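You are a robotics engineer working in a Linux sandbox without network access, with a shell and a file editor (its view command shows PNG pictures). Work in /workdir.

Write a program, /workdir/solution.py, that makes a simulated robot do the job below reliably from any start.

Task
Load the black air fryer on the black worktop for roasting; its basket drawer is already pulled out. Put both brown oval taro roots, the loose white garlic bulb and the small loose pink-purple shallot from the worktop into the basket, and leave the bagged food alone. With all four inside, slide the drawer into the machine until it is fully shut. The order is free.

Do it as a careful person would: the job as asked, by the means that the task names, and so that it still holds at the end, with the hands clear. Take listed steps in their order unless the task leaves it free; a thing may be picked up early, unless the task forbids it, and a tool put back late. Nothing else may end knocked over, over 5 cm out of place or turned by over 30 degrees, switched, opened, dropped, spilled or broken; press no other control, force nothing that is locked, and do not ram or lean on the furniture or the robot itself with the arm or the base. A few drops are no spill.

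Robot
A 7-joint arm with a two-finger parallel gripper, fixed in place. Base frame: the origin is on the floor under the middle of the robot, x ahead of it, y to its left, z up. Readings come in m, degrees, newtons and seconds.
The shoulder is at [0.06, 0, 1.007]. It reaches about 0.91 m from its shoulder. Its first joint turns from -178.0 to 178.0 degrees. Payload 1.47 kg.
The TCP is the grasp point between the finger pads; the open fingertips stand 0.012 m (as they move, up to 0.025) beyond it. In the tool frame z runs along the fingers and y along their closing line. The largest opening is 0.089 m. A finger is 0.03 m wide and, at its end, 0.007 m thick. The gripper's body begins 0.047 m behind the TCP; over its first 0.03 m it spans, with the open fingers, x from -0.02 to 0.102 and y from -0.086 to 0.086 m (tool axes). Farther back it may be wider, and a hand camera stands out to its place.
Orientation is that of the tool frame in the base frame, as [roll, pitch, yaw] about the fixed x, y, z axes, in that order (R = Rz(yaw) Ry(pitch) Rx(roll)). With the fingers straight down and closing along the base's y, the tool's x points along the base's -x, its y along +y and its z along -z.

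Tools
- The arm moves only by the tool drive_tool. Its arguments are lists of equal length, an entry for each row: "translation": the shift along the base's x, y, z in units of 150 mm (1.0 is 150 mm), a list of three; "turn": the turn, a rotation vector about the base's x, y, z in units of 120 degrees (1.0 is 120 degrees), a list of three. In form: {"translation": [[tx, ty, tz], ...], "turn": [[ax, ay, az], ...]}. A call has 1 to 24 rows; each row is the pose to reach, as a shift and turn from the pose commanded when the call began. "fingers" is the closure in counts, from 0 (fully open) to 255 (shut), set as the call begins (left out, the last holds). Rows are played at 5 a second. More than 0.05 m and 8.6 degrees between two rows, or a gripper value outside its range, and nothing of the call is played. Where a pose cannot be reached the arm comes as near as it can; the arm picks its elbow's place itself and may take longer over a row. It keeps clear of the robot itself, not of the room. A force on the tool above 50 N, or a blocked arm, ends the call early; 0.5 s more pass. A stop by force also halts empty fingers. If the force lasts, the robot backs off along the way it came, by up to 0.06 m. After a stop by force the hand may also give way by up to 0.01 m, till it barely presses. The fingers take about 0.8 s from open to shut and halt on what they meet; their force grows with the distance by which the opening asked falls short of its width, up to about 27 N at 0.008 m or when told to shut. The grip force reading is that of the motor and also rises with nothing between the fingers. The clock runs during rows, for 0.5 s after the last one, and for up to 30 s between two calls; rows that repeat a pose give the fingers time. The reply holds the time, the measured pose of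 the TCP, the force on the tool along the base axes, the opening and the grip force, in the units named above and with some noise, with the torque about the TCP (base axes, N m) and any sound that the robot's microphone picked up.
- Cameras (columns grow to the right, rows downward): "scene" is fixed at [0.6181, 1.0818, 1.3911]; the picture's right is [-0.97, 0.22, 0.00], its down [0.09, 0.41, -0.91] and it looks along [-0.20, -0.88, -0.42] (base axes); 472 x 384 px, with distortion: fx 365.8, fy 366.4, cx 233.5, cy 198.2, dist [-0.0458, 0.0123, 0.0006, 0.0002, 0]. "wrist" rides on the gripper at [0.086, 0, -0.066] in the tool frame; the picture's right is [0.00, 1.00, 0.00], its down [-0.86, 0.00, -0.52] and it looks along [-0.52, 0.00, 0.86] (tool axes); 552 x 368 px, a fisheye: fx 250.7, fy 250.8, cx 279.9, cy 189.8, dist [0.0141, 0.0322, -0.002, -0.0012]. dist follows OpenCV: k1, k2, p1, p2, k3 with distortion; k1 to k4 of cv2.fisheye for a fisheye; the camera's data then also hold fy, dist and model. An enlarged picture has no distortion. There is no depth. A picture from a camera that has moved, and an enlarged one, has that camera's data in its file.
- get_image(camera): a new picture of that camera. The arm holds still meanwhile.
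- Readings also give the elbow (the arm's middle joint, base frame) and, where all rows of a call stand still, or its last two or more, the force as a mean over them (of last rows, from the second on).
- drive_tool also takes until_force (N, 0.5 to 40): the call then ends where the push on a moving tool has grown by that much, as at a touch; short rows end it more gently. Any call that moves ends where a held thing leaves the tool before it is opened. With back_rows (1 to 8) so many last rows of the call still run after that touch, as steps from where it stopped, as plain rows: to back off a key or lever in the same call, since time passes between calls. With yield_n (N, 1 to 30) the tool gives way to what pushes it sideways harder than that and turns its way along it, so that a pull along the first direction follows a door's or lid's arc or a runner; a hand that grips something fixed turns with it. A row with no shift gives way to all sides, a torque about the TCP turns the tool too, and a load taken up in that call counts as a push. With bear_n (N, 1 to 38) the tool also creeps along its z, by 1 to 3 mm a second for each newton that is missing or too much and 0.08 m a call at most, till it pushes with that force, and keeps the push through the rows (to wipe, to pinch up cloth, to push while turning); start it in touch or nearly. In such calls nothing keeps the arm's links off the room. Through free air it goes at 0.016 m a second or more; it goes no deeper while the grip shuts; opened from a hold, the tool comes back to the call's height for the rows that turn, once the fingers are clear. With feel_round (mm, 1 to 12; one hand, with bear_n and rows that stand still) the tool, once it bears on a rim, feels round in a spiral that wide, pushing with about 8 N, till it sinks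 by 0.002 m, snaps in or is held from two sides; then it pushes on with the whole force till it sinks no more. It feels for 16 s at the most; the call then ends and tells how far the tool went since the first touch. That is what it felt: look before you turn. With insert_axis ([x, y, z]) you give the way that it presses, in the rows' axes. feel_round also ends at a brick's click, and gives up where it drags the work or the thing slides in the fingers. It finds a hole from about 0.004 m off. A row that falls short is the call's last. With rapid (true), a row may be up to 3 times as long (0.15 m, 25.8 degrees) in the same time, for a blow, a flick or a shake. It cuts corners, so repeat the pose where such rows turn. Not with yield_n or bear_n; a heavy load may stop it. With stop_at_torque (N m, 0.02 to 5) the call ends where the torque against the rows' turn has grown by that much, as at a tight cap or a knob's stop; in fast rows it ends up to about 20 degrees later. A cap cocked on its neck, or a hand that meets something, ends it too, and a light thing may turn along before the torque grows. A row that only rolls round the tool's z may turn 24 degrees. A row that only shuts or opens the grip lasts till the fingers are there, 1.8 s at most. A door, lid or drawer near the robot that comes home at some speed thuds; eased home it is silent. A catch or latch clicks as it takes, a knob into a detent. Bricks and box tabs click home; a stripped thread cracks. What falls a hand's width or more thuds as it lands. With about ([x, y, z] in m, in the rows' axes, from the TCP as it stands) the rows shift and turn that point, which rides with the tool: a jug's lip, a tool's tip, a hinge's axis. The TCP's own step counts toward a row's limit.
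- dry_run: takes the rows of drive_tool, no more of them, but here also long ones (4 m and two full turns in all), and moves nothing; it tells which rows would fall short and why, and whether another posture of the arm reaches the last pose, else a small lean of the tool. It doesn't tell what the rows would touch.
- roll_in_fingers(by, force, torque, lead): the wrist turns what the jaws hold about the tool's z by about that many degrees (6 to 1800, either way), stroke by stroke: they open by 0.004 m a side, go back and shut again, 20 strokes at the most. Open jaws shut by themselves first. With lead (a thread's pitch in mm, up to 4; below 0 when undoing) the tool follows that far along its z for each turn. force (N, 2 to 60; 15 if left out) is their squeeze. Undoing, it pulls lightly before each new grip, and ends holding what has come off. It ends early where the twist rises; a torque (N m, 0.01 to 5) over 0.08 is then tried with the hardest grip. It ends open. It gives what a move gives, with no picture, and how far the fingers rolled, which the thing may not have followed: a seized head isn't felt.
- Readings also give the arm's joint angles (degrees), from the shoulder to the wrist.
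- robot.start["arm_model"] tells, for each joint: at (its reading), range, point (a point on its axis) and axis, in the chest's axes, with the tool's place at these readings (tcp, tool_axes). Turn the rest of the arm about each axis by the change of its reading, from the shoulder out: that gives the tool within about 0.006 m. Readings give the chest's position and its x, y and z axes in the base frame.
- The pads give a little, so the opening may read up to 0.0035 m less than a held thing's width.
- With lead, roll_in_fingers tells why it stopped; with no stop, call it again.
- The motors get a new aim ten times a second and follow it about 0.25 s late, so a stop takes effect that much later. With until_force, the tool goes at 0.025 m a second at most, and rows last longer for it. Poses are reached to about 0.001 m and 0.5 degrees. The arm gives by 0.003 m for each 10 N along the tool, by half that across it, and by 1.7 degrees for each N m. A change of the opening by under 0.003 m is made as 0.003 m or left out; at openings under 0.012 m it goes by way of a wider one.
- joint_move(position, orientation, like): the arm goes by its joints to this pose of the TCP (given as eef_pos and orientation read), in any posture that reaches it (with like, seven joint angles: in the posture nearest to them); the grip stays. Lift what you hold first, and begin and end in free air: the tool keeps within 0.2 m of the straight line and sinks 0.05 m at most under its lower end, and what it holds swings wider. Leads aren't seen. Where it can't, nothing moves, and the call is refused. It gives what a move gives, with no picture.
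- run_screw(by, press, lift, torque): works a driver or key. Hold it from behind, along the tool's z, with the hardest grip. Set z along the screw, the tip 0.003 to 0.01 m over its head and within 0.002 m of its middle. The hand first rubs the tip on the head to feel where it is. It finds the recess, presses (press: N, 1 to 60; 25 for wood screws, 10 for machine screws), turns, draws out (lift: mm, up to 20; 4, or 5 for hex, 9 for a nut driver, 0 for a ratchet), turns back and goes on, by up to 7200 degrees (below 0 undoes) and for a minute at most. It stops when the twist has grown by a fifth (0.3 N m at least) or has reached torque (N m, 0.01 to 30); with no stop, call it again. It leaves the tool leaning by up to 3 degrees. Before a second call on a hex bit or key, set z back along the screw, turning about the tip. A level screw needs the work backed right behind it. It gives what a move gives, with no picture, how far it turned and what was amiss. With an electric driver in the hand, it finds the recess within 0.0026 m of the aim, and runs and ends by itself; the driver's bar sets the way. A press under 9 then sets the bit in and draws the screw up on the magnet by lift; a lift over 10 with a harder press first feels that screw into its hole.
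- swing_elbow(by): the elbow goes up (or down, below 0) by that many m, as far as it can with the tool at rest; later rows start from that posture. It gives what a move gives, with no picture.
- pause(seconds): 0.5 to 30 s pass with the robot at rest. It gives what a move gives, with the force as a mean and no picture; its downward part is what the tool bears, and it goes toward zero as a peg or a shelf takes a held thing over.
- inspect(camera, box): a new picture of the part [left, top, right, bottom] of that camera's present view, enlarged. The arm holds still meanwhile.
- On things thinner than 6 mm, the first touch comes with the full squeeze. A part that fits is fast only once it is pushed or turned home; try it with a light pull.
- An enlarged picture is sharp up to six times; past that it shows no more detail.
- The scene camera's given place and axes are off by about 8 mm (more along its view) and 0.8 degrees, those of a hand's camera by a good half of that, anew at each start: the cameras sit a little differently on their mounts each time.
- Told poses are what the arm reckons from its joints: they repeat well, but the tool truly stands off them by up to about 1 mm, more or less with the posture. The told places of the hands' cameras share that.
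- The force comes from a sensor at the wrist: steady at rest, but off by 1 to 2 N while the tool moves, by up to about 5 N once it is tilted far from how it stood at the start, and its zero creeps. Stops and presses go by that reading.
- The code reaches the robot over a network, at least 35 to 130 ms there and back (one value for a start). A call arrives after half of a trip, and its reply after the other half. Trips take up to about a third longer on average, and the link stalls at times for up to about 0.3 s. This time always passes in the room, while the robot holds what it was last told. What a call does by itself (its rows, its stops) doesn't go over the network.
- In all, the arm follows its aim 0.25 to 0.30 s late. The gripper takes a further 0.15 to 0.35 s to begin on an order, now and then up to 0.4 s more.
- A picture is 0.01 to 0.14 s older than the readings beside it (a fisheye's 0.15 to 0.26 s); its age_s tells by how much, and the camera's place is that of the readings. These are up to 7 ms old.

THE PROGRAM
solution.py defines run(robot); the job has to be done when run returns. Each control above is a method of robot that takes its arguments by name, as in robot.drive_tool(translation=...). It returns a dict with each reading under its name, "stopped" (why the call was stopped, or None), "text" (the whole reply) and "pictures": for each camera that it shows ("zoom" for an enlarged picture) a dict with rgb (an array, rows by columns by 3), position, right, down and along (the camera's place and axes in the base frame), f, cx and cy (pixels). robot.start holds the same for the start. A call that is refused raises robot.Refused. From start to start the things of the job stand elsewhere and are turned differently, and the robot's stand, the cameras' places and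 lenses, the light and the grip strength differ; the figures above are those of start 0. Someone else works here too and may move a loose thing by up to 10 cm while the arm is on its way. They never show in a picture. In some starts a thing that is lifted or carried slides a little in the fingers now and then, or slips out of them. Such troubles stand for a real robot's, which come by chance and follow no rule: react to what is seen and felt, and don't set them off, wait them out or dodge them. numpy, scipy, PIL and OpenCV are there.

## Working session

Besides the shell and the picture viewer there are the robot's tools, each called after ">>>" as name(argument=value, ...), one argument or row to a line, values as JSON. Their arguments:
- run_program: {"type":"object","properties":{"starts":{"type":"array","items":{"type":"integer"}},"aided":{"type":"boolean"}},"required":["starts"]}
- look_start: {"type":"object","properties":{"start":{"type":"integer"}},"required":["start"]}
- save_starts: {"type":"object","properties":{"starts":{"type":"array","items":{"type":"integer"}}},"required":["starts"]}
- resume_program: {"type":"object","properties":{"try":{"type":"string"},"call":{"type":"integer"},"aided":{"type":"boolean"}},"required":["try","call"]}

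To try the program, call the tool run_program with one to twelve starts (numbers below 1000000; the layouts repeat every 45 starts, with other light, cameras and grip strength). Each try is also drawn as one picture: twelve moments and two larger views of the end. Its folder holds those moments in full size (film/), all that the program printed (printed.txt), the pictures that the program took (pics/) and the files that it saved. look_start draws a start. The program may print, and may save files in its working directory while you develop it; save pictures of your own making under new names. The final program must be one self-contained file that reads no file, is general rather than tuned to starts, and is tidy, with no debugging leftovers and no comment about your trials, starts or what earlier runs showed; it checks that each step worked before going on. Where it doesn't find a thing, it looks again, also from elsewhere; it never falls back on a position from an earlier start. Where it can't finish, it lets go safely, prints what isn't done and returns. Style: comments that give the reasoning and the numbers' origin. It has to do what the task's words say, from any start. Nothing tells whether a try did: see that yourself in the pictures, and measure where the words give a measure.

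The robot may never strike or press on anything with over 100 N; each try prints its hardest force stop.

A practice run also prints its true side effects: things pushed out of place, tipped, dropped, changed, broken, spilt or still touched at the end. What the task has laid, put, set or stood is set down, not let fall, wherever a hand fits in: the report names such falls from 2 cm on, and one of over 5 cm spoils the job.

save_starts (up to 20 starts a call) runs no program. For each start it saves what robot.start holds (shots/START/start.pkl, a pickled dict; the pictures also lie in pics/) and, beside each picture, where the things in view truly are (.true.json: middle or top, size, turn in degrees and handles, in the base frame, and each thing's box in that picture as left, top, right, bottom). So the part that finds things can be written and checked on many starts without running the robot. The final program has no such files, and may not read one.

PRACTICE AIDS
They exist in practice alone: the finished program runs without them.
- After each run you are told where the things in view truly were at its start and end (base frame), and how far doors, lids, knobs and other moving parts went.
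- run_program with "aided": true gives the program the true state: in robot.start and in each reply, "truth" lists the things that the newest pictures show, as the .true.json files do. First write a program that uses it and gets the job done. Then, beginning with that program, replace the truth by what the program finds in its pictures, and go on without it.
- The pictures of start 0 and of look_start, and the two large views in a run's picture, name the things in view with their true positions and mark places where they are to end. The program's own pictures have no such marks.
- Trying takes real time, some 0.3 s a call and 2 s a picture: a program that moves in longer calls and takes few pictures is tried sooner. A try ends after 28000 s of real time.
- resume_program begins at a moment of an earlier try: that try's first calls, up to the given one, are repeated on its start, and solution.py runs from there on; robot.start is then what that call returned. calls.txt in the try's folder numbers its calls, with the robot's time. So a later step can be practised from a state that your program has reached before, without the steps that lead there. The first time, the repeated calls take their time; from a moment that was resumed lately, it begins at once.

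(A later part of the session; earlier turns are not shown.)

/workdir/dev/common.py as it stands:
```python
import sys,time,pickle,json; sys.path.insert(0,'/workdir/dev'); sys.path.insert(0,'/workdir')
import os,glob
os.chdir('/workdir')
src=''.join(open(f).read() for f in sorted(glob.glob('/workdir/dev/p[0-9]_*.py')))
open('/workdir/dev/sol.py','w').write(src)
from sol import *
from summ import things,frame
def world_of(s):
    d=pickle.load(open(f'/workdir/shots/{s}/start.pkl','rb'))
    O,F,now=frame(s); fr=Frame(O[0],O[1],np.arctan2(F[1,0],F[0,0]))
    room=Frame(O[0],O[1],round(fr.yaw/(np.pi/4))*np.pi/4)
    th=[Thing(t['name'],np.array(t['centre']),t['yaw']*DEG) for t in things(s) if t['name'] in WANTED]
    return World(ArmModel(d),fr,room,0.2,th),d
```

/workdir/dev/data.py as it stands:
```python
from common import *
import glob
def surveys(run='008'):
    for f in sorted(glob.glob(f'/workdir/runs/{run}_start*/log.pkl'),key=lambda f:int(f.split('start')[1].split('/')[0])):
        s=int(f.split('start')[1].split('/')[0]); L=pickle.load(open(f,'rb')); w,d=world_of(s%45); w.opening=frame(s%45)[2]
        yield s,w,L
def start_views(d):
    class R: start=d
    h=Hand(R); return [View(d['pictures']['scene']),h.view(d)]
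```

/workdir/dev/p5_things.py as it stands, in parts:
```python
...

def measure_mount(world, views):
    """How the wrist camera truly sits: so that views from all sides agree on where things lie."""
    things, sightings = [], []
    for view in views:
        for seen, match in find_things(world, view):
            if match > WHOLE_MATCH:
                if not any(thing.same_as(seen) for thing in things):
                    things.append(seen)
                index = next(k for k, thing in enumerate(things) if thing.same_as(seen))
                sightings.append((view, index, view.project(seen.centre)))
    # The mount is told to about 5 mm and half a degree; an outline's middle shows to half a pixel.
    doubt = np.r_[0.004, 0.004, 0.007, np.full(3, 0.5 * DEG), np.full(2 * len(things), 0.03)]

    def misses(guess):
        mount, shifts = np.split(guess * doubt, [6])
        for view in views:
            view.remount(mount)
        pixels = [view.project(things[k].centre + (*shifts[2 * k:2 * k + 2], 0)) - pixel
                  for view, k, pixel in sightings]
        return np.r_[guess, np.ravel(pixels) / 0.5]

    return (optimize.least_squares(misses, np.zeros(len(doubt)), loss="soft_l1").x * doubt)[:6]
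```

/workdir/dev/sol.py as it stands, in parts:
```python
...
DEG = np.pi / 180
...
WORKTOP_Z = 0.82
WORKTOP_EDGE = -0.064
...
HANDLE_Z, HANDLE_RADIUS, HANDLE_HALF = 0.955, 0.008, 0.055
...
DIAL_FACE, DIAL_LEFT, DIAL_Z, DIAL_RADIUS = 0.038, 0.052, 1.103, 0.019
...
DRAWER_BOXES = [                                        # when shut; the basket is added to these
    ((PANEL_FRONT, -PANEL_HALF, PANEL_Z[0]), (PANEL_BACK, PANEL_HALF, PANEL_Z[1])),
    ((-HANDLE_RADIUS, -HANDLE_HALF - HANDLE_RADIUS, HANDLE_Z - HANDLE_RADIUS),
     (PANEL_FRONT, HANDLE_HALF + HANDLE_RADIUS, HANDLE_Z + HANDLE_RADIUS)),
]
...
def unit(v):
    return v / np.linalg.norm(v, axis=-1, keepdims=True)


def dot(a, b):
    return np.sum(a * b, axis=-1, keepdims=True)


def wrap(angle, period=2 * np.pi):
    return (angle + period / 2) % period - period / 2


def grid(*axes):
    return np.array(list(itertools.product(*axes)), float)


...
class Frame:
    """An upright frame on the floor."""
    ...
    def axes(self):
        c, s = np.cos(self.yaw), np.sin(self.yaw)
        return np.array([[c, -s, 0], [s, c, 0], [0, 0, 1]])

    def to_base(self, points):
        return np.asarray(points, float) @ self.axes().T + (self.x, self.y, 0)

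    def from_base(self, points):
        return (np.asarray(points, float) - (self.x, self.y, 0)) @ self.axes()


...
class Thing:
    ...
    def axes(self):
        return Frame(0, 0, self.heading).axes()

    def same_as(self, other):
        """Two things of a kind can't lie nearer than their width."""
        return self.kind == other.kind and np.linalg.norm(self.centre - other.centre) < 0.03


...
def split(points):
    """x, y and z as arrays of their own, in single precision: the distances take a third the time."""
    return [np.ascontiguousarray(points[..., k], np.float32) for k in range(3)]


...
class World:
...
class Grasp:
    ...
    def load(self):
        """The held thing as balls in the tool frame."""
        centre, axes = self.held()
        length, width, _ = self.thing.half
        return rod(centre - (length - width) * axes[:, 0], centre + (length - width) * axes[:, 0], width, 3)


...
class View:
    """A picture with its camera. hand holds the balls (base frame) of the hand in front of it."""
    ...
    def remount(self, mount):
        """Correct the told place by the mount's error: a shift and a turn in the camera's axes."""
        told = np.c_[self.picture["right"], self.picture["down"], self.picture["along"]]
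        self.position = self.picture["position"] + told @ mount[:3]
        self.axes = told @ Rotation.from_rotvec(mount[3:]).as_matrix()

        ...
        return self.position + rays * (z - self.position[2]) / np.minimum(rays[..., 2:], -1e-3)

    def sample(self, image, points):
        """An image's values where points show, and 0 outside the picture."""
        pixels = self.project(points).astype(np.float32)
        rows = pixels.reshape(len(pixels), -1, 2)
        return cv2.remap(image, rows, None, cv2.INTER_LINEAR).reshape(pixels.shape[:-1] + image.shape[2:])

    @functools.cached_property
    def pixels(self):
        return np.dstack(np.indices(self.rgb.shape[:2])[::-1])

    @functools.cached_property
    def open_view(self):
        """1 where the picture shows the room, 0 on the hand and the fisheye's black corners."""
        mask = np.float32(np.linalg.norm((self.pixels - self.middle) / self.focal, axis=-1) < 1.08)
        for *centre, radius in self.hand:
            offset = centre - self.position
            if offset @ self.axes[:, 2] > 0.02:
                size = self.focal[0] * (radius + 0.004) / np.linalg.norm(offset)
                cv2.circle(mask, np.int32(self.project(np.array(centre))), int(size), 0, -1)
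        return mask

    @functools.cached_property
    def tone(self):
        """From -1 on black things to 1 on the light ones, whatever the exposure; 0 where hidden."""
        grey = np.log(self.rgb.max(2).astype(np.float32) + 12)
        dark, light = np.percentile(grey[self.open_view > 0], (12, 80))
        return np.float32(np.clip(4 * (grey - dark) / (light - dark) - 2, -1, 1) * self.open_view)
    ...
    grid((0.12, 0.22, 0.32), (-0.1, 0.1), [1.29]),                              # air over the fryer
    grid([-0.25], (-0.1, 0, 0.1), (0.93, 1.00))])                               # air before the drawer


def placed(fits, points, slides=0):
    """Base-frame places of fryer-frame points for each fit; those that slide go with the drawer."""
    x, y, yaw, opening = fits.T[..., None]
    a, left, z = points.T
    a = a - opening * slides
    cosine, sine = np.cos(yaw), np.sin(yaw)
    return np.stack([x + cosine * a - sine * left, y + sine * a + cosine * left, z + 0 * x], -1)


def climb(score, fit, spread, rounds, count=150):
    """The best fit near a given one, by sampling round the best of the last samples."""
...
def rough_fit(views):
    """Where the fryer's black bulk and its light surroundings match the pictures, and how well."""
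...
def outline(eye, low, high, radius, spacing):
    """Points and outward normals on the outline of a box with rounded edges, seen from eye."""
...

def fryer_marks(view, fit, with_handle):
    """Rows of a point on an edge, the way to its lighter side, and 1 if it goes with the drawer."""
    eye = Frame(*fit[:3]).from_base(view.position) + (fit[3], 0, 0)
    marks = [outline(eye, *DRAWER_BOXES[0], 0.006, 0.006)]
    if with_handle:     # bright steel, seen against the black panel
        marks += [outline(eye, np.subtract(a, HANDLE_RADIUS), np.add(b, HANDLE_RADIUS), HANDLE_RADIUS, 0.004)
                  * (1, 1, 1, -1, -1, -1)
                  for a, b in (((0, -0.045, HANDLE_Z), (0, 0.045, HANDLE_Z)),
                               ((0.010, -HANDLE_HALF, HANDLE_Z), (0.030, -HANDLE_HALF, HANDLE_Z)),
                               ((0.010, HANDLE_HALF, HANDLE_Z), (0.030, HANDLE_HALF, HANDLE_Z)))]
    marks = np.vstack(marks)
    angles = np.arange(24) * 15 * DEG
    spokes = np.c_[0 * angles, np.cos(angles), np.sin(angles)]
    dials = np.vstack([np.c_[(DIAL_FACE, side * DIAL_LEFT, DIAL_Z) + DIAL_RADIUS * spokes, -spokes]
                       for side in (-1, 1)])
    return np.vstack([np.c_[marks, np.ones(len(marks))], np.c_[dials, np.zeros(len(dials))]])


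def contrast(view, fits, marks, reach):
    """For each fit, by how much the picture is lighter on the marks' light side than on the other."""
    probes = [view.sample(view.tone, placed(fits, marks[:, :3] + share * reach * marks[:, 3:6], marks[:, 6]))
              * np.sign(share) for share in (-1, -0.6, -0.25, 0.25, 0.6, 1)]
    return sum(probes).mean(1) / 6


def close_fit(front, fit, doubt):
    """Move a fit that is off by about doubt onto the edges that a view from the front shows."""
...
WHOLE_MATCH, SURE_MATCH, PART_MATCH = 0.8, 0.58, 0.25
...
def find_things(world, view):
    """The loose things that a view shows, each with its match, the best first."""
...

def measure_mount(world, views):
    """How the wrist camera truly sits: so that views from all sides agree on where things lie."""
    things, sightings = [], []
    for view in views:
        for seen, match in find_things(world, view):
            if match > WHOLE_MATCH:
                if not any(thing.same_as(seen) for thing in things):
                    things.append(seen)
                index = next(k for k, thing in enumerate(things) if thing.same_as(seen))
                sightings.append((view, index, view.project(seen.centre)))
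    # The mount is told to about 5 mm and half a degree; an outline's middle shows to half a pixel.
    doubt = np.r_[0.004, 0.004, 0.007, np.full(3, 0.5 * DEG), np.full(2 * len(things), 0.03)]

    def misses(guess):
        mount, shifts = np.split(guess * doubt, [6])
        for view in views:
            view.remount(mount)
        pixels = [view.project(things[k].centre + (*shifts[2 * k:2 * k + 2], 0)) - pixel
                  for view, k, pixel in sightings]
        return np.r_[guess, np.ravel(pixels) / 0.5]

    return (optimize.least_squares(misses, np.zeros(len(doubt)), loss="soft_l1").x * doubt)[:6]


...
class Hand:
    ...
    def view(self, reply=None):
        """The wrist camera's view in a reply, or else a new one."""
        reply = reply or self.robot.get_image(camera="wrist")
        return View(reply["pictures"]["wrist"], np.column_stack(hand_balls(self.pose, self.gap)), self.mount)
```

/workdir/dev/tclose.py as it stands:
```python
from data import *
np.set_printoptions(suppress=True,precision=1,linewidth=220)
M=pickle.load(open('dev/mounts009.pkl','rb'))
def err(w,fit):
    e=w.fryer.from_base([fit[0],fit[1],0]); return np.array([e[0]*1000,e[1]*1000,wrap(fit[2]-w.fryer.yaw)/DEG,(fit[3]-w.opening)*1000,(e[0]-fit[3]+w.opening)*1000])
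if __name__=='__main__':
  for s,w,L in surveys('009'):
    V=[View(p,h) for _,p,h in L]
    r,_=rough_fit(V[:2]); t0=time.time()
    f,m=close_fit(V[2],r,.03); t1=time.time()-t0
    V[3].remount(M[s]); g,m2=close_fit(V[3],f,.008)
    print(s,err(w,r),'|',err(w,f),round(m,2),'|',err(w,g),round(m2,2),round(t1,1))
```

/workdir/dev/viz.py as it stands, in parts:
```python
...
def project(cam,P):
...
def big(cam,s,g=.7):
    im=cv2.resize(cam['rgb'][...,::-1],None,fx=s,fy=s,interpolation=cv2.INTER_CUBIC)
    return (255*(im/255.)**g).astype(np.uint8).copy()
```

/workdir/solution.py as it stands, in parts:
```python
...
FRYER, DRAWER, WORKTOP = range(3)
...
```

```bash
cd /workdir && cat > dev/tfine.py <<'EOF'
from tclose import *
def bias(w,V):
    E=[]
    for v in V:
        for t,mm in find_things(w,v):
            if mm>.8: E.append(min(((t.centre-u.centre)@w.fryer.axes() for u in w.things if u.kind==t.kind),key=np.linalg.norm)[:2]*1000)
    return np.mean(E,0)
def grey(v):
    if not hasattr(v,'g'): v.g=np.log(cv2.GaussianBlur(v.rgb.astype(np.float32).mean(2),(0,0),.8)+12)
    return v.g
def steps(view,fits,marks,reach):
    a,b=[view.sample(grey(view),placed(fits,marks[:,:3]+s*reach*marks[:,3:6],marks[:,6])) for s in(-1,1)]
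    ok=view.sample(view.open_view,placed(fits[:1],marks[:,:3],marks[:,6]))
    return (np.tanh(np.abs(a-b)/.5)*ok).mean(1)
def fineA(V,fit,doubt):
    while doubt>.001:
        ms=[fryer_marks(v,fit,k==0) for k,v in enumerate(V)]
        fit,m=climb(lambda fits:sum(contrast(v,fits,mk,max(doubt,.003)) for v,mk in zip(V,ms)),fit,(doubt,doubt,2*doubt,doubt),6,200); doubt/=2
    return fit
def fineB(V,fit,doubt):
    while doubt>.0008:
        ms=[fryer_marks(v,fit,True) for k,v in enumerate(V)]
        fit,m=climb(lambda fits:sum(steps(v,fits,mk,max(doubt/2,.0012)) for v,mk in zip(V,ms)),fit,(doubt,doubt,2*doubt,doubt),6,200); doubt/=2
    return fit
for s,w,L in surveys('009'):
    V=[View(p,h) for _,p,h in L]
    r,_=rough_fit(V[:2]); f,m=close_fit(V[2],r,.03)
    for v in V[2:]: v.remount(M[s])
    a=fineA([V[3],V[7]],f,.008); b=fineB([V[3],V[7]],a,.004); c=fineB([V[3],V[7],V[4],V[5],V[6]],a,.004)
    print(s,bias(w,V[3:]),err(w,a),'|',err(w,b),'|',err(w,c))
EOF
python dev/tfine.py
```

```text
3 [-3.  -1.3] [ 4.3 -3.6 -0.4  6.2 -1.9] | [ 2.1 -1.5 -0.1  2.7 -0.6] | [-0.3 -0.8 -0.1  0.4 -0.7]
9 [-0.4  1.3] [12.1 -3.1 -0.5 10.8  1.3] | [ 5.9 -0.  -0.1  1.5  4.4] | [ 6.6  0.2  0.1  7.7 -1.1]
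22 [-0.9  1.7] [ 5.6 -0.9  0.2  3.9  1.8] | [ 1.   1.3  0.   2.4 -1.4] | [ 4.1 -0.5 -0.9  3.2  0.9]
23 [-4.6  0.7] [-3.1  5.3 -0.3 -2.9 -0.2] | [ 0.7  3.   0.9 -0.2  0.9] | [5.2 0.8 0.3 3.5 1.7]
25 [-0.1 -1.7] [ 3.3 -4.7 -0.2  3.4 -0.1] | [ 2.5 -3.8 -0.7  1.8  0.7] | [ 0.  -3.4 -0.6  0.4 -0.4]
29 [-3.8  1.8] [-2.5  5.3 -0.4 -0.9 -1.6] | [-1.   3.   0.3 -1.2  0.2] | [ 5.5  0.8 -0.3  4.1  1.4]
36 [-1.6  3.1] [-13.1   8.5   1.3  -8.5  -4.6] | [-11.5   1.7  -0.3 -11.   -0.5] | [-10.6   1.4  -0.4 -10.4  -0.2]
43 [-1.3 -0.4] [ 6.2 -2.7 -0.3  4.7  1.5] | [ 2.6 -0.1 -0.4  1.4  1.2] | [ 3.8 -0.4 -0.6  2.8  1. ]
```

```bash
cd /workdir && cat > dev/tdial.py <<'EOF'
from data import *
from viz import big
M=pickle.load(open('dev/mounts009.pkl','rb')); ims=[]
for s,w,L in surveys('009'):
    fit=np.array([w.fryer.x,w.fryer.y,w.fryer.yaw,w.opening])
    tag,p,h=L[3]
    v=View(p,h,M[s]); S=4; im=big(v.picture,S,.55); m=fryer_marks(v,fit,True)
    for u in v.project(placed(fit[None],m[:,:3],m[:,6])[0]): cv2.circle(im,tuple(np.int32(np.round((u+.5)*S-.5))),1,(0,255,0),-1)
    c=np.int32(v.project(w.fryer.to_base([DIAL_FACE,0,DIAL_Z]))*S)
    ims.append(im[c[1]-170:c[1]+150,c[0]-230:c[0]+230].copy()); cv2.putText(ims[-1],str(s),(5,25),0,.8,(0,255,255),2)
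cv2.imwrite('v/a.png',np.vstack([np.hstack(ims[:4]),np.hstack(ims[4:])]))
EOF
python dev/tdial.py
```

```text
(no output)
```

View /workdir/v/a.png

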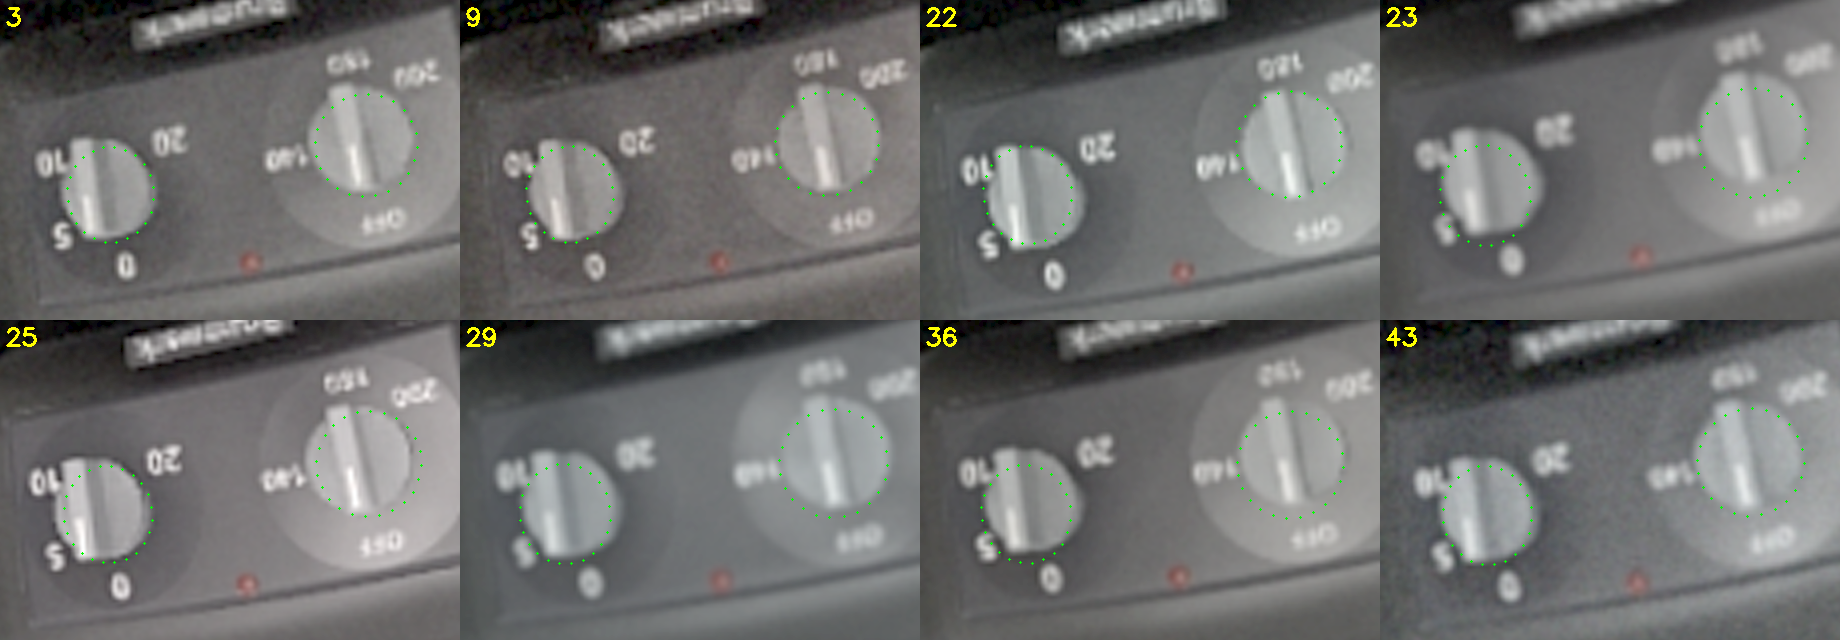

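```bash
cd /workdir && python - <<'EOF'
s=open('dev/p4_find.py').read()
i=s.index('def fryer_marks')
s=s[:i]+'''def marks_of(rows, lighter, part):
    """Marks are rows of a point on an edge, the way to its lighter side and what it goes with."""
    return np.c_[rows[:, :3], lighter * rows[:, 3:], np.full(len(rows), part)]


def panel_marks(world, view):
    eye = world.fryer.from_base(view.position) + (world.opening, 0, 0)
    return marks_of(outline(eye, *DRAWER_BOXES[0], 0.006, 0.006), 1, DRAWER)


def handle_marks(world, view):
    eye = world.fryer.from_base(view.position) + (world.opening, 0, 0)
    bars = [((0, -0.045), (0, 0.045))] + [((0.01, left), (0.03, left)) for left in (-HANDLE_HALF, HANDLE_HALF)]
    return marks_of(np.vstack([outline(eye, np.r_[a, HANDLE_Z] - HANDLE_RADIUS, np.r_[b, HANDLE_Z] + HANDLE_RADIUS,
                                       HANDLE_RADIUS, 0.004) for a, b in bars]), -1, DRAWER)


def dial_marks():
    angles = np.arange(24) * 15 * DEG
    spokes = np.c_[0 * angles, np.cos(angles), np.sin(angles)]
    return marks_of(np.vstack([np.c_[(DIAL_FACE, left, DIAL_Z) + DIAL_RADIUS * spokes, spokes]
                               for left in (-DIAL_LEFT, DIAL_LEFT)]), -1, HOUSING)


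def worktop_marks(world, view):
    """The front edge of the 25 mm slab, where neither the drawer nor clutter hides it."""
    rows = outline(world.room.from_base(view.position), (WORKTOP_EDGE, 0.18, WORKTOP_Z - 0.025),
                   (0.9, 0.6, WORKTOP_Z), 0.001, 0.012)
    return marks_of(rows[rows[:, 0] < WORKTOP_EDGE + 0.002], 1, ROOM)


def close_fit(world, front, doubt):
    """Move a fit that is off by about doubt onto the edges that a view from the front shows.
    Returns the world so corrected, and the contrast along those edges."""
    def contrast(fits):
        return sum(np.sign(share) * front.sample(front.tone, placed(
            fits, marks[:, :3] + share * doubt * marks[:, 3:6], marks[:, 6] == DRAWER)).mean(1)
            for share in (-1, -0.6, -0.25, 0.25, 0.6, 1)) / 6

    fit = np.array([world.fryer.x, world.fryer.y, world.fryer.yaw, world.opening])
    for doubt in np.geomspace(doubt, 0.004, 4):
        marks = np.vstack([panel_marks(world, front), handle_marks(world, front), dial_marks()])
        fit, match = climb(contrast, fit, (doubt, doubt, 2 * doubt, min(doubt, 0.015)), 6, 200)
        world = replace(world, fryer=Frame(*fit[:3]), room=Frame(*fit[:3]), opening=fit[3])
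    return world, match


def marked_points(world, marks, out=0.0):
    points = marks[:, :3] + out * marks[:, 3:6] - (marks[:, 6:] == DRAWER) * (world.opening, 0, 0)
    return np.where(marks[:, 6:] == ROOM, world.room.to_base(points), world.fryer.to_base(points))


def edges_near(world, view, marks, reach):
    """The marks that have a clear edge within reach, its pixels, and the way across it."""
    outs = np.linspace(-reach, reach, 25)
    probes = marked_points(world, marks, outs[:, None, None])
    pixels = view.project(probes)
    slopes = np.gradient(view.sample(view.grey, probes), axis=0) / np.linalg.norm(np.gradient(pixels, axis=0), axis=-1)
    best, each = slopes.argmax(0), np.arange(len(marks))
    # The grain makes slopes of up to 0.05 a pixel.
    clear = ((slopes.max(0) > 0.08) & (0 < best) & (best < len(outs) - 1)
             & (view.sample(view.open_view, probes).min(0) > 0.9))
    return marks[clear], pixels[best, each][clear], unit(pixels[-1] - pixels[0])[clear]


'''
s=s.replace('''def placed(''','''HOUSING, DRAWER, ROOM = range(3)


def placed(''').replace('''])                               # air before the drawer


HOUSING''','''])                               # air before the drawer
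HOUSING''')
open('dev/p4_find.py','w').write(s)

s=open('dev/p3_see.py').read()
i=s.index('    @functools.cached_property\n    def tone')
s=s[:i]+'''    @functools.cached_property
    def grey(self):
        """The logarithm of the brightness, in which an edge's step doesn't depend on the light."""
        return np.log(cv2.GaussianBlur(self.rgb.max(2).astype(np.float32), (0, 0), 0.8) + 12)

    @functools.cached_property
    def tone(self):
        """From -1 on black things to 1 on the light ones, whatever the exposure; 0 where hidden."""
        dark, light = np.percentile(self.grey[self.open_view > 0], (12, 80))
        return np.float32(np.clip(4 * (self.grey - dark) / (light - dark) - 2, -1, 1) * self.open_view)


'''
open('dev/p3_see.py','w').write(s)

s=open('dev/p5_things.py').read()
i=s.index('def measure_mount')
s=s[:i]+'''def fine_fit(world, front, above, others):
    """The world and the wrist camera's seat with which views from all sides agree best.

    The camera's told place is off by up to 15 mm, more than a tight grasp allows. The things'
    known heights and the fryer's known sizes give that error away.
    """
    views = [front, above, *others]
    things, sightings = [], []
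    for view in views:
        for seen, match in find_things(world, view):
            if match > WHOLE_MATCH:
                if not any(thing.same_as(seen) for thing in things):
                    things.append(seen)
                index = next(k for k, thing in enumerate(things) if thing.same_as(seen))
                sightings.append((view, index, view.project(seen.centre)))
    # How far each unknown may be off: the mount's shift and turn; the fryer's place, turn and
    # opening; the worktop edge's place and turn against it; and each thing's place.
    doubt = np.r_[0.004, 0.004, 0.007, [0.5 * DEG] * 3, 0.02, 0.02, 3 * DEG, 0.02, 0.005, 1.5 * DEG,
                  [0.03] * 2 * len(things)]

    def corrected(guess):
        mount, (x, y, yaw, opening), (edge, skew), shifts = np.split(guess * doubt, [6, 10, 12])
        for view in views:
            view.remount(mount)
        fryer = Frame(world.fryer.x + x, world.fryer.y + y, world.fryer.yaw + yaw)
        room = Frame(*fryer.to_base((edge, 0, 0))[:2], fryer.yaw + skew)
        return replace(world, fryer=fryer, room=room, opening=world.opening + opening), mount, shifts.reshape(-1, 2)

    def misses(guess, edges):
        moved, _, shifts = corrected(guess)
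        # An outline's middle shows to half a pixel. Neighbouring marks share their errors.
        found = [(view.project(things[k].centre + (*shifts[k], 0)) - pixel) / 0.5 for view, k, pixel in sightings]
        found += [dot(view.project(marked_points(moved, marks)) - pixels, across)[:, 0] / EDGE_SIGMA
                  for view, marks, pixels, across in edges]
        return np.concatenate([guess, *found])

    guess = optimize.least_squares(misses, np.zeros(len(doubt)), args=([],), loss="soft_l1").x
    for reach in (0.016, 0.008, 0.004):
        moved = corrected(guess)[0]
        marks = [[worktop_marks(moved, view)] for view in views]
        marks[0] += [panel_marks(moved, front), dial_marks()] + ([handle_marks(moved, front)] if USE_HANDLE else [])
        marks[1] += [panel_marks(moved, above)]
        edges = [(view, *edges_near(moved, view, np.vstack(rows), reach)) for view, rows in zip(views, marks)]
        guess = optimize.least_squares(misses, guess, args=(edges,), loss="cauchy").x
    fine_fit.edges=edges
    return corrected(guess)[:2]


EDGE_SIGMA=1.5
USE_HANDLE=False
'''
open('dev/p5_things.py','w').write(s)
EOF
cat > dev/tfine.py <<'EOF'
from data import *
import sol
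np.set_printoptions(suppress=True,precision=1,linewidth=220)
def bias(w,V):
    E=[]
    for v in V:
        for t,mm in find_things(w,v):
            if mm>.8: E.append(min(((t.centre-u.centre)@w.fryer.axes() for u in w.things if u.kind==t.kind),key=np.linalg.norm)[:2]*1000)
    return np.mean(E,0)
def err(w,u):
    e=w.fryer.from_base([u.fryer.x,u.fryer.y,0]); d=w.fryer.from_base(u.fryer.to_base([.19-u.opening,.123,0]))-(.19-w.opening,.123,0)
    r=w.room.from_base(u.room.to_base([.15,.35,0]))-(.15,.35,0)
    return f'house {e[:2]*1000} yaw {wrap(u.fryer.yaw-w.fryer.yaw)/DEG:.1f} wall {d[:2]*1000} room {r[:2]*1000} {wrap(u.room.yaw-w.room.yaw)/DEG:.1f}'
if __name__=='__main__':
  sol.EDGE_SIGMA=float(sys.argv[1]); sol.USE_HANDLE=int(sys.argv[2]); M={}
  for s,w,L in surveys('009'):
    V=[View(p,h) for _,p,h in L]
    r,_=rough_fit(V[:2]); u=World(w.arm,Frame(*r[:3]),Frame(*r[:3]),r[3]); u,m=close_fit(u,V[2],.03); t0=time.time()
    f,mount=fine_fit(u,V[3],V[7],V[4:7]); t=time.time()-t0
    print(s,round(m,2),'things',bias(w,V[3:]),err(w,f),mount[:3]*1000,mount[3:]/DEG,round(t,1)); M[s]=mount
    if len(sys.argv)>3 and s==int(sys.argv[3]):
        from viz import big
        ims=[]
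        for v,marks,px,_ in fine_fit.edges[:4]:
            S=1.6; im=big(v.picture,S,.55)
            for q in v.project(marked_points(f,marks)): cv2.circle(im,tuple(np.int32(np.round((q+.5)*S-.5))),1,(0,255,0),-1)
            for q in px: cv2.circle(im,tuple(np.int32(np.round((q+.5)*S-.5))),1,(0,0,255),-1)
            ims.append(im)
        cv2.imwrite('v/a.png',np.vstack([np.hstack(ims[:2]),np.hstack(ims[2:4])]))
  pickle.dump(M,open('dev/mounts009.pkl','wb'))
EOF
python dev/tfine.py 1.5 1; python dev/tfine.py 1.5 0 36
```

```text
3 0.26 things [-2.   0.4] house [-2.1 -1.2] yaw -1.7 wall [-1.4 -0.9] room [ 2.1 -4.5] -1.3 [  5.   -5.4 -19.6] [-1.  -1.   0.6] 1.8
9 0.32 things [-2.7  1.6] house [16.2 -1.1] yaw 0.4 wall [ 3.6 -1.2] room [4.1 1.2] 0.9 [ 1.5  3.9 -9.1] [ 1.7 -0.5 -0.6] 2.0
22 0.33 things [3.  6.5] house [0.4 1.4] yaw -1.1 wall [2.5 1.2] room [ 4.3 -1.5] -1.1 [ 3.2 -5.3 -2.9] [-0.8 -0.5  1. ] 2.2
23 0.3 things [-3.3  2.5] house [ 0.7 -0.3] yaw -1.1 wall [ 0.3 -0. ] room [ 0.1 -1.7] -0.6 [ 4.2 -0.2  0.5] [ 0.5 -0.4  0.8] 2.5
25 0.32 things [ 0.1 -4.6] house [16.8 -8.7] yaw -0.2 wall [ 6.7 -8.7] room [-1.3 -7.7] 0.4 [0.2 8.4 2.2] [ 1.3 -0.5 -0.5] 2.1
29 0.3 things [-0.   4.4] house [0.3 1.8] yaw -1.5 wall [-0.3  2.1] room [ 1.7 -0.8] -1.0 [ 5.5 -4.9  2.3] [-0.3 -0.5  0.6] 1.9
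36 0.26 things [-4.7  1.6] house [-7.6  8. ] yaw 2.0 wall [-6.6  9.8] room [-20.4  13.4] 2.1 [-8.4 -6.3 -0.9] [-1.5  1.  -1.7] 2.2
43 0.32 things [-0.1 -0.4] house [ 7.2 -3. ] yaw -0.9 wall [ 3.9 -3. ] room [ 2.6 -4.7] -0.7 [4.9 2.4 2.2] [ 0.6 -0.5  0.6] 1.5
3 0.26 things [-1.9  0.5] house [-2.4 -1.2] yaw -1.7 wall [-1.4 -0.8] room [ 2.1 -4.6] -1.3 [  5.4  -5.9 -19.9] [-1.1 -1.   0.6] 1.6
9 0.32 things [-0.6  2.2] house [ 9.  -1.2] yaw 0.7 wall [ 4.1 -1.3] room [4.9 0.6] 0.7 [ -3.8  -7.2 -10.3] [-0.   0.2 -0.1] 1.8
22 0.33 things [3.  5.8] house [-0.2  1.5] yaw -1.1 wall [2.3 1.4] room [ 4.4 -1.5] -1.2 [ 4.1 -6.6 -3.2] [-1.  -0.6  1. ] 1.5
23 0.3 things [-2.7  1.2] house [3.4 1. ] yaw -1.5 wall [2.  1.4] room [ 2.6 -2. ] -1.2 [11.7 -7.3  3.5] [-0.4 -1.4  0.7] 2.0
25 0.32 things [4.1 0.2] house [-0.  -4.6] yaw -1.6 wall [ 1.7 -4.6] room [ 3.8 -7.9] -1.3 [ 5.  -8.6 -3.4] [-0.5 -1.1  0.9] 1.7
29 0.3 things [0.2 4.4] house [0.5 1.7] yaw -1.6 wall [-0.2  2.1] room [ 1.8 -1. ] -1.1 [ 6.2 -5.8  1.9] [-0.5 -0.6  0.6] 1.5
36 0.26 things [-1.5  2.3] house [-31.2  15.8] yaw 1.6 wall [-18.9  17.7] room [-21.5  16.3] -0.2 [ 1.1  0.3 -1.2] [-0.4 -0.8 -0.2] 2.0
43 0.32 things [0.8 0.6] house [ 2.  -1.5] yaw -1.4 wall [ 3.2 -1.6] room [ 4.3 -4.5] -1.1 [ 8.1 -3.9  0.7] [-0.1 -0.9  1.1] 1.7
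```

View /workdir/v/a.png

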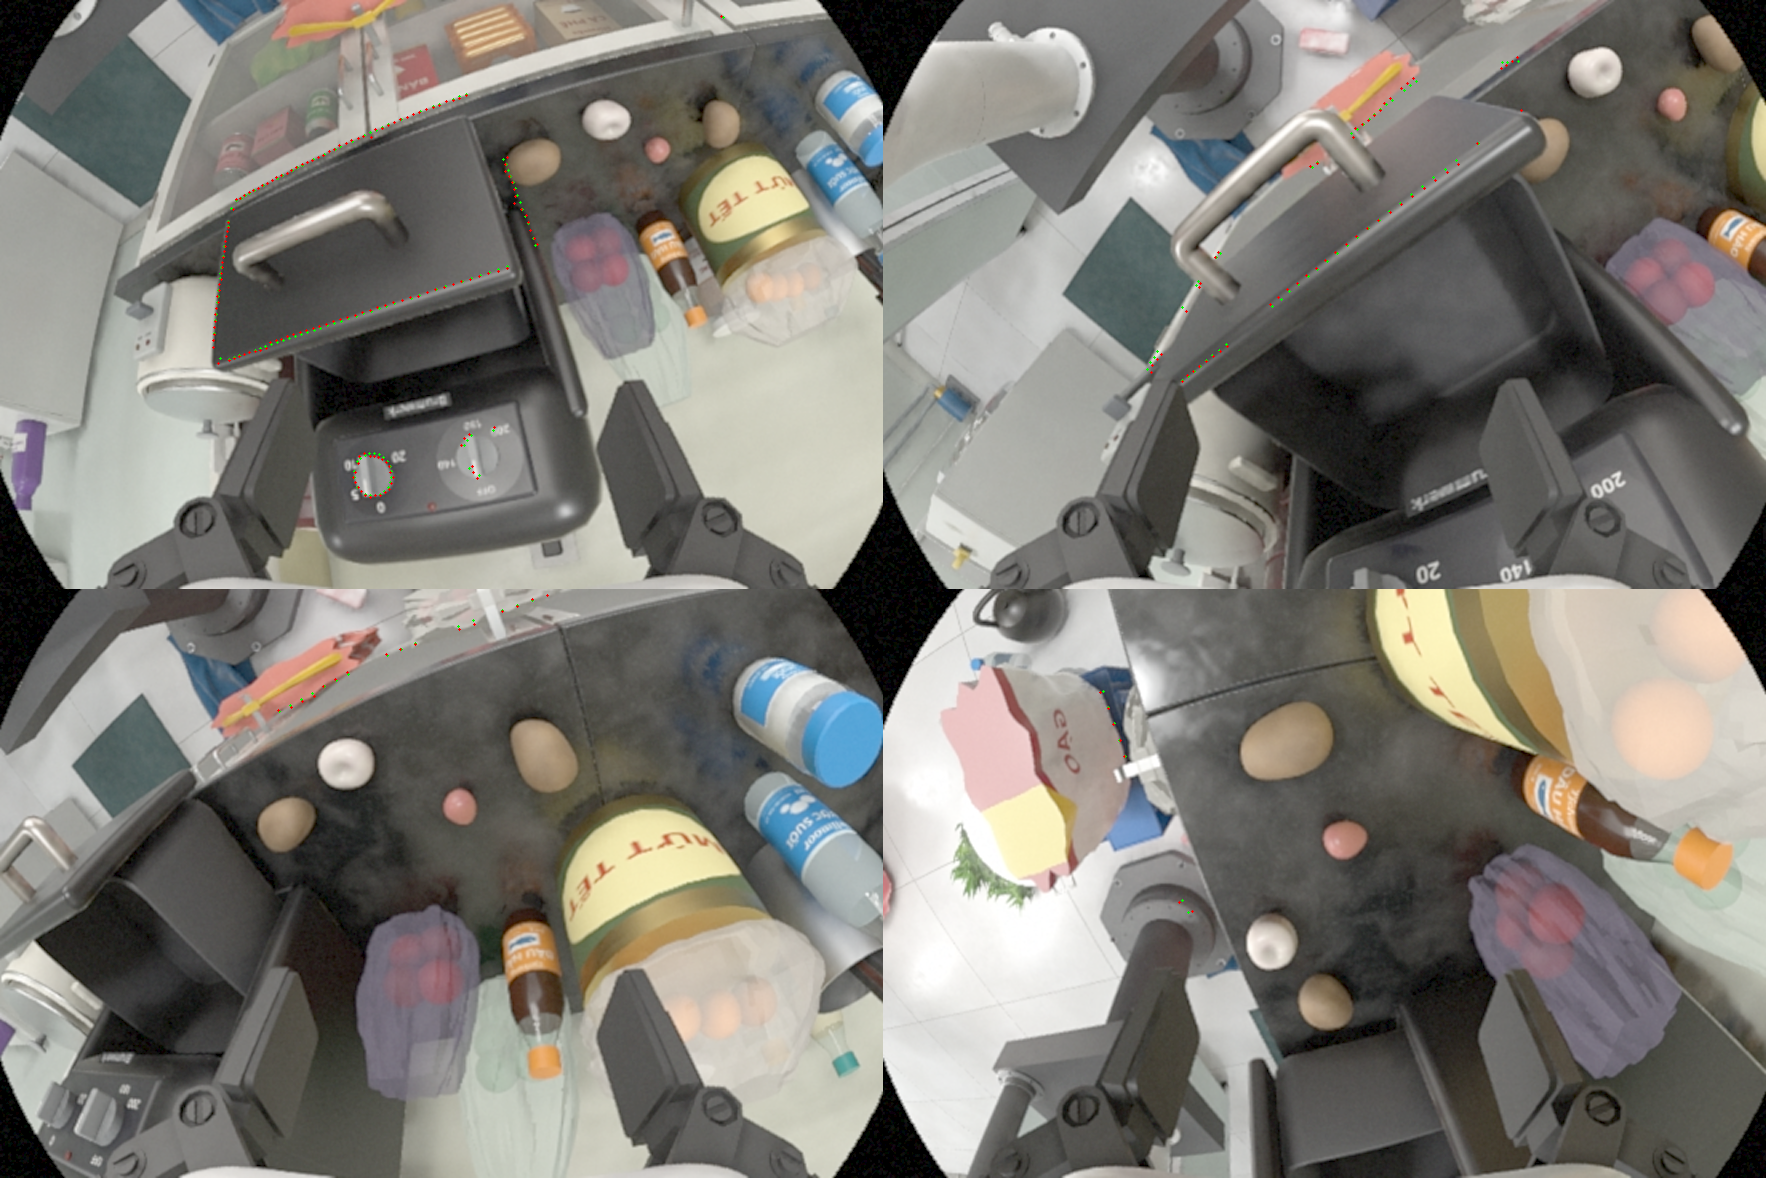

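```bash
cd /workdir && python - <<'EOF'
s=open('dev/p4_find.py').read()
s=s.replace("HOUSING, DRAWER, ROOM = range(3)\n","")
i=s.index('def marks_of')
s=s[:i]+'''def fryer_marks(view, fit):
    """Rows of a point on an edge, the way to its lighter side, and 1 if it goes with the drawer:
    the black front panel, the steel handle before it, and the two grey dials."""
    eye = Frame(*fit[:3]).from_base(view.position) + (fit[3], 0, 0)
    panel = outline(eye, *DRAWER_BOXES[0], 0.006, 0.006)
    bars = [((0, -0.045), (0, 0.045))] + [((0.01, left), (0.03, left)) for left in (-HANDLE_HALF, HANDLE_HALF)]
    handle = np.vstack([outline(eye, np.r_[a, HANDLE_Z] - HANDLE_RADIUS, np.r_[b, HANDLE_Z] + HANDLE_RADIUS,
                                HANDLE_RADIUS, 0.004) for a, b in bars])
    angles = np.arange(24) * 15 * DEG
    spokes = np.c_[0 * angles, np.cos(angles), np.sin(angles)]
    dials = np.vstack([np.c_[(DIAL_FACE, left, DIAL_Z) + DIAL_RADIUS * spokes, spokes]
                       for left in (-DIAL_LEFT, DIAL_LEFT)])
    return np.vstack([np.c_[rows[:, :3], lighter * rows[:, 3:], np.full(len(rows), slides)]
                      for rows, lighter, slides in ((panel, 1, 1), (handle, -1, 1), (dials, -1, 0))])


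def beside(view, image, fits, marks, out):
    return view.sample(image, placed(fits, marks[:, :3] + out * marks[:, 3:6], marks[:, 6]))


def contrast(view, fits, marks, reach):
    """For each fit, how much lighter the marks' light side is than the other. It draws from far."""
    return sum(np.sign(share) * beside(view, view.tone, fits, marks, share * reach).mean(1)
               for share in (-1, -0.6, -0.25, 0.25, 0.6, 1)) / 6


def sharpness(view, fits, marks, reach):
    """For each fit, how much of an edge lies right on the marks, black on black included."""
    reach = max(reach / 2, 0.0012)      # about a pixel
    step = beside(view, view.grey, fits, marks, reach) - beside(view, view.grey, fits, marks, -reach)
    return (np.tanh(2 * np.abs(step)) * beside(view, view.open_view, fits[:1], marks, 0)).mean(1)


def refit(fit, views, measure, doubts):
    """Move a fit onto the edges that the views show, in ever smaller steps; and its score."""
    for doubt in doubts:
        marks = [fryer_marks(view, fit) for view in views]
        fit, score = climb(lambda fits: sum(measure(view, fits, rows, doubt) for view, rows in zip(views, marks)),
                           fit, (doubt, doubt, 2 * doubt, min(doubt, 0.015)), 6, 200)
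    return fit, score


def fit_room(fryer, views):
    """The fryer's frame, turned and shifted to the worktop's edge, which views from over the
    worktop show against the light floor."""
    marks = grid([WORKTOP_EDGE], np.linspace(0.18, 0.55, 40), [WORKTOP_Z], [-1], [0], [0], [0])
    fit = np.array([fryer.x, fryer.y, fryer.yaw, 0])
    for doubt in (0.016, 0.008, 0.004, 0.002):
        shifts, turns = (doubt * grid(np.linspace(-1, 1, 9), np.linspace(-3, 3, 9))).T
        fits = fit + np.c_[shifts * np.cos(fit[2]), shifts * np.sin(fit[2]), turns, 0 * turns]
        fit = fits[np.argmax(sum(contrast(view, fits, marks, doubt) for view in views))]
    return Frame(*fit[:3])


def measure_opening(world, view, least, most):
    """How far the drawer stands out, between these bounds."""
    fits = grid([world.fryer.x], [world.fryer.y], [world.fryer.yaw], np.arange(least, most, 0.001))
    scores = []
    for part in np.array_split(fits, len(fits) // 10):      # the outline changes as the drawer moves
        marks = fryer_marks(view, part.mean(0))
        scores += list(contrast(view, part, marks, 0.004) + sharpness(view, part, marks, 0.002))
    return fits[np.argmax(scores), 3]


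'''
open('dev/p4_find.py','w').write(s)

s=open('dev/p5_things.py').read()
i=s.index('def fine_fit')
s=s[:i]+'''def measure_mount(world, views):
    """How the wrist camera truly sits: so that views from all sides agree on where things lie."""
    things, sightings = [], []
    for view in views:
        for seen, match in find_things(world, view):
            if match > WHOLE_MATCH:
                if not any(thing.same_as(seen) for thing in things):
                    things.append(seen)
                index = next(k for k, thing in enumerate(things) if thing.same_as(seen))
                sightings.append((view, index, view.project(seen.centre)))
    # The mount is told to about 5 mm and half a degree; an outline's middle shows to half a pixel.
    doubt = np.r_[0.004, 0.004, 0.007, np.full(3, 0.5 * DEG), np.full(2 * len(things), 0.03)]

    def misses(guess):
        mount, shifts = np.split(guess * doubt, [6])
        for view in views:
            view.remount(mount)
        pixels = [view.project(things[k].centre + (*shifts[2 * k:2 * k + 2], 0)) - pixel
                  for view, k, pixel in sightings]
        return np.r_[guess, np.ravel(pixels) / 0.5]

    return (optimize.least_squares(misses, np.zeros(len(doubt)), loss="soft_l1").x * doubt)[:6]


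'''
open('dev/p5_things.py','w').write(s)
EOF
cat > dev/tfine.py <<'EOF'
from data import *
np.set_printoptions(suppress=True,precision=1,linewidth=220)
def bias(w,V):
    E=[]
    for v in V:
        for t,mm in find_things(w,v):
            if mm>.8: E.append(min(((t.centre-u.centre)@w.fryer.axes() for u in w.things if u.kind==t.kind),key=np.linalg.norm)[:2]*1000)
    return np.mean(E,0)
def err(w,u):
    e=w.fryer.from_base([u.fryer.x,u.fryer.y,0]); d=w.fryer.from_base(u.fryer.to_base([.19-u.opening,.123,0]))-(.19-w.opening,.123,0)
    r=w.room.from_base(u.room.to_base([.15,.35,0]))-(.15,.35,0)
    return f'house {e[:2]*1000} yaw {wrap(u.fryer.yaw-w.fryer.yaw)/DEG:.1f} wall {d[:2]*1000} room {r[:2]*1000} {wrap(u.room.yaw-w.room.yaw)/DEG:.1f}'
def W(arm,f): return World(arm,Frame(*f[:3]),Frame(*f[:3]),f[3])
if __name__=='__main__':
  M={}
  for s,w,L in surveys('009'):
    V=[View(p,h) for _,p,h in L]
    r,_=rough_fit(V[:2]); f,m=refit(r,[V[2]],contrast,(.03,.015,.008,.004)); t0=time.time()
    mount=measure_mount(W(w.arm,f),V[3:]); [v.remount(mount) for v in V[3:]]
    f,_=refit(f,[V[3]],contrast,(.008,.004)); f,m2=refit(f,V[3:],sharpness,(.004,.002,.001))
    u=W(w.arm,f); u.room=fit_room(u.fryer,V[5:7])
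    o=[measure_opening(u,V[k],0,.215)-u.opening for k in (3,7)]
    print(s,round(m,2),round(m2,2),'things',bias(w,V[3:]),err(w,u),np.array(o)*1000,round(time.time()-t0,1)); M[s]=mount
  pickle.dump(M,open('dev/mounts009.pkl','wb'))
EOF
python dev/tfine.py
cat > dev/trobust.py <<'EOF'
from tfine import *
rng=np.random.default_rng(1); R=[]
for s,w,L in surveys('009'):
    V=[View(p,h) for _,p,h in L]; o=''
    for k in range(14):
        d=rng.uniform(-1,1,3)*(.06,.05,11*DEG); f0=np.r_[w.fryer.to_base([d[0],d[1],0])[:2],w.fryer.yaw+d[2],.2]
        f,m=refit(f0,[V[3]],contrast,eval(sys.argv[1])); u=W(w.arm,f)
        e=np.linalg.norm(w.fryer.from_base(u.fryer.to_base([.05-u.opening,0,0]))-(.05-w.opening,0,0))
        ok=e<.025 and abs(wrap(f[2]-w.fryer.yaw))<4*DEG; R.append((ok,m)); o+=f" {'' if ok else 'X'}{m:.2f}"
    print(s,o)
print(np.mean([r[0] for r in R]))
EOF
python dev/trobust.py "(.03,.015,.008,.004)"
```

```text
3 0.26 1.08 things [-3.  -1.3] house [-3.3 -0.5] yaw -0.1 wall [-0.5 -0.5] room [ 0.3 -3. ] -0.8 [0.7 6.7] 2.3
9 0.32 1.02 things [-0.4  1.3] house [6.1 0.2] yaw -0.2 wall [3.8 0.2] room [ 4.1 -0.5] -0.3 [-0.6  5.4] 2.4
22 0.33 1.19 things [-0.9  1.7] house [ 4.3 -0.4] yaw -0.8 wall [ 2.7 -0.5] room [  8.4 -10.2] -3.6 [  0.6 -16.4] 2.1
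23 0.3 1.02 things [-4.6  0.7] house [5.9 1.1] yaw 0.3 wall [0.9 1. ] room [1.4 1.5] 0.2 [-0.2  2.8] 2.3
25 0.32 1.2 things [-0.1 -1.7] house [ 0.  -3.4] yaw -0.6 wall [ 1.  -3.4] room [ 2.8 -5.5] -0.8 [-0.8 -0.8] 2.4
29 0.3 0.97 things [-3.8  1.8] house [-3.4  4.6] yaw 1.5 wall [-4.6  4.4] room [0.6 4.4] -0.1 [ -0.1 -17.1] 2.2
36 0.26 1.12 things [-1.6  3.1] house [-10.6   1.5] yaw -0.3 wall [0.6 1.1] room [6.  0.2] -0.4 [5.6 0.6] 2.5
43 0.32 1.15 things [-1.3 -0.4] house [ 3.9 -0.5] yaw -0.7 wall [ 2.4 -0.5] room [ 3.7 -1.4] -0.4 [-0.3 -0.3] 2.1
3  0.24 0.24 0.25 0.25 0.25 0.25 0.25 0.25 0.25 0.24 0.24 0.25 0.24 0.26
9  0.32 0.32 0.32 0.32 0.32 0.32 0.32 0.32 0.32 0.32 0.32 0.32 0.32 0.32
22  0.33 0.33 0.33 0.33 0.33 0.33 0.33 0.33 0.33 0.33 0.33 0.33 0.33 0.33
23  0.28 0.28 0.28 0.28 0.28 0.28 0.28 0.28 0.28 0.28 0.28 0.28 0.28 0.28
25  0.31 0.31 0.31 0.31 0.31 0.31 0.31 0.31 0.31 0.31 0.31 0.31 0.31 0.31
29  0.27 0.27 0.27 0.27 0.27 0.27 0.27 0.27 0.27 0.27 0.27 0.27 0.27 0.27
36  0.26 0.26 0.26 0.26 0.26 0.26 0.26 0.26 0.26 0.26 0.26 0.26 0.26 0.26
43  0.30 0.30 0.30 0.30 0.30 0.30 0.30 0.30 0.30 0.30 0.30 0.30 0.30 0.30
1.0
```

```bash
cd /workdir && cat > dev/tmarks.py <<'EOF'
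from data import *
from viz import big
M=pickle.load(open('dev/mounts009.pkl','rb')); ims=[]
D={s:(w,L) for s,w,L in surveys('009')}
for a in sys.argv[1:]:
    s,k=map(int,a.split(':')); w,L=D[s]
    fit=np.array([w.fryer.x,w.fryer.y,w.fryer.yaw,w.opening]); tag,p,h=L[k]
    v=View(p,h,M[s]); S=1.6; im=big(v.picture,S,.55); m=fryer_marks(v,fit)
    for u in v.project(placed(fit[None],m[:,:3],m[:,6])[0]): cv2.circle(im,tuple(np.int32(np.round((u+.5)*S-.5))),1,(0,255,0),-1)
    for u in v.project(w.room.to_base(grid([WORKTOP_EDGE], np.linspace(0.18, 0.55, 40), [WORKTOP_Z]))): cv2.circle(im,tuple(np.int32(np.round((u+.5)*S-.5))),1,(0,0,255),-1)
    ims.append(im)
cv2.imwrite('v/a.png',np.vstack([np.hstack(ims[:2]),np.hstack(ims[2:4])]))
EOF
python dev/tmarks.py 22:5 22:6 22:7 29:7
```

```text
(no output)
```

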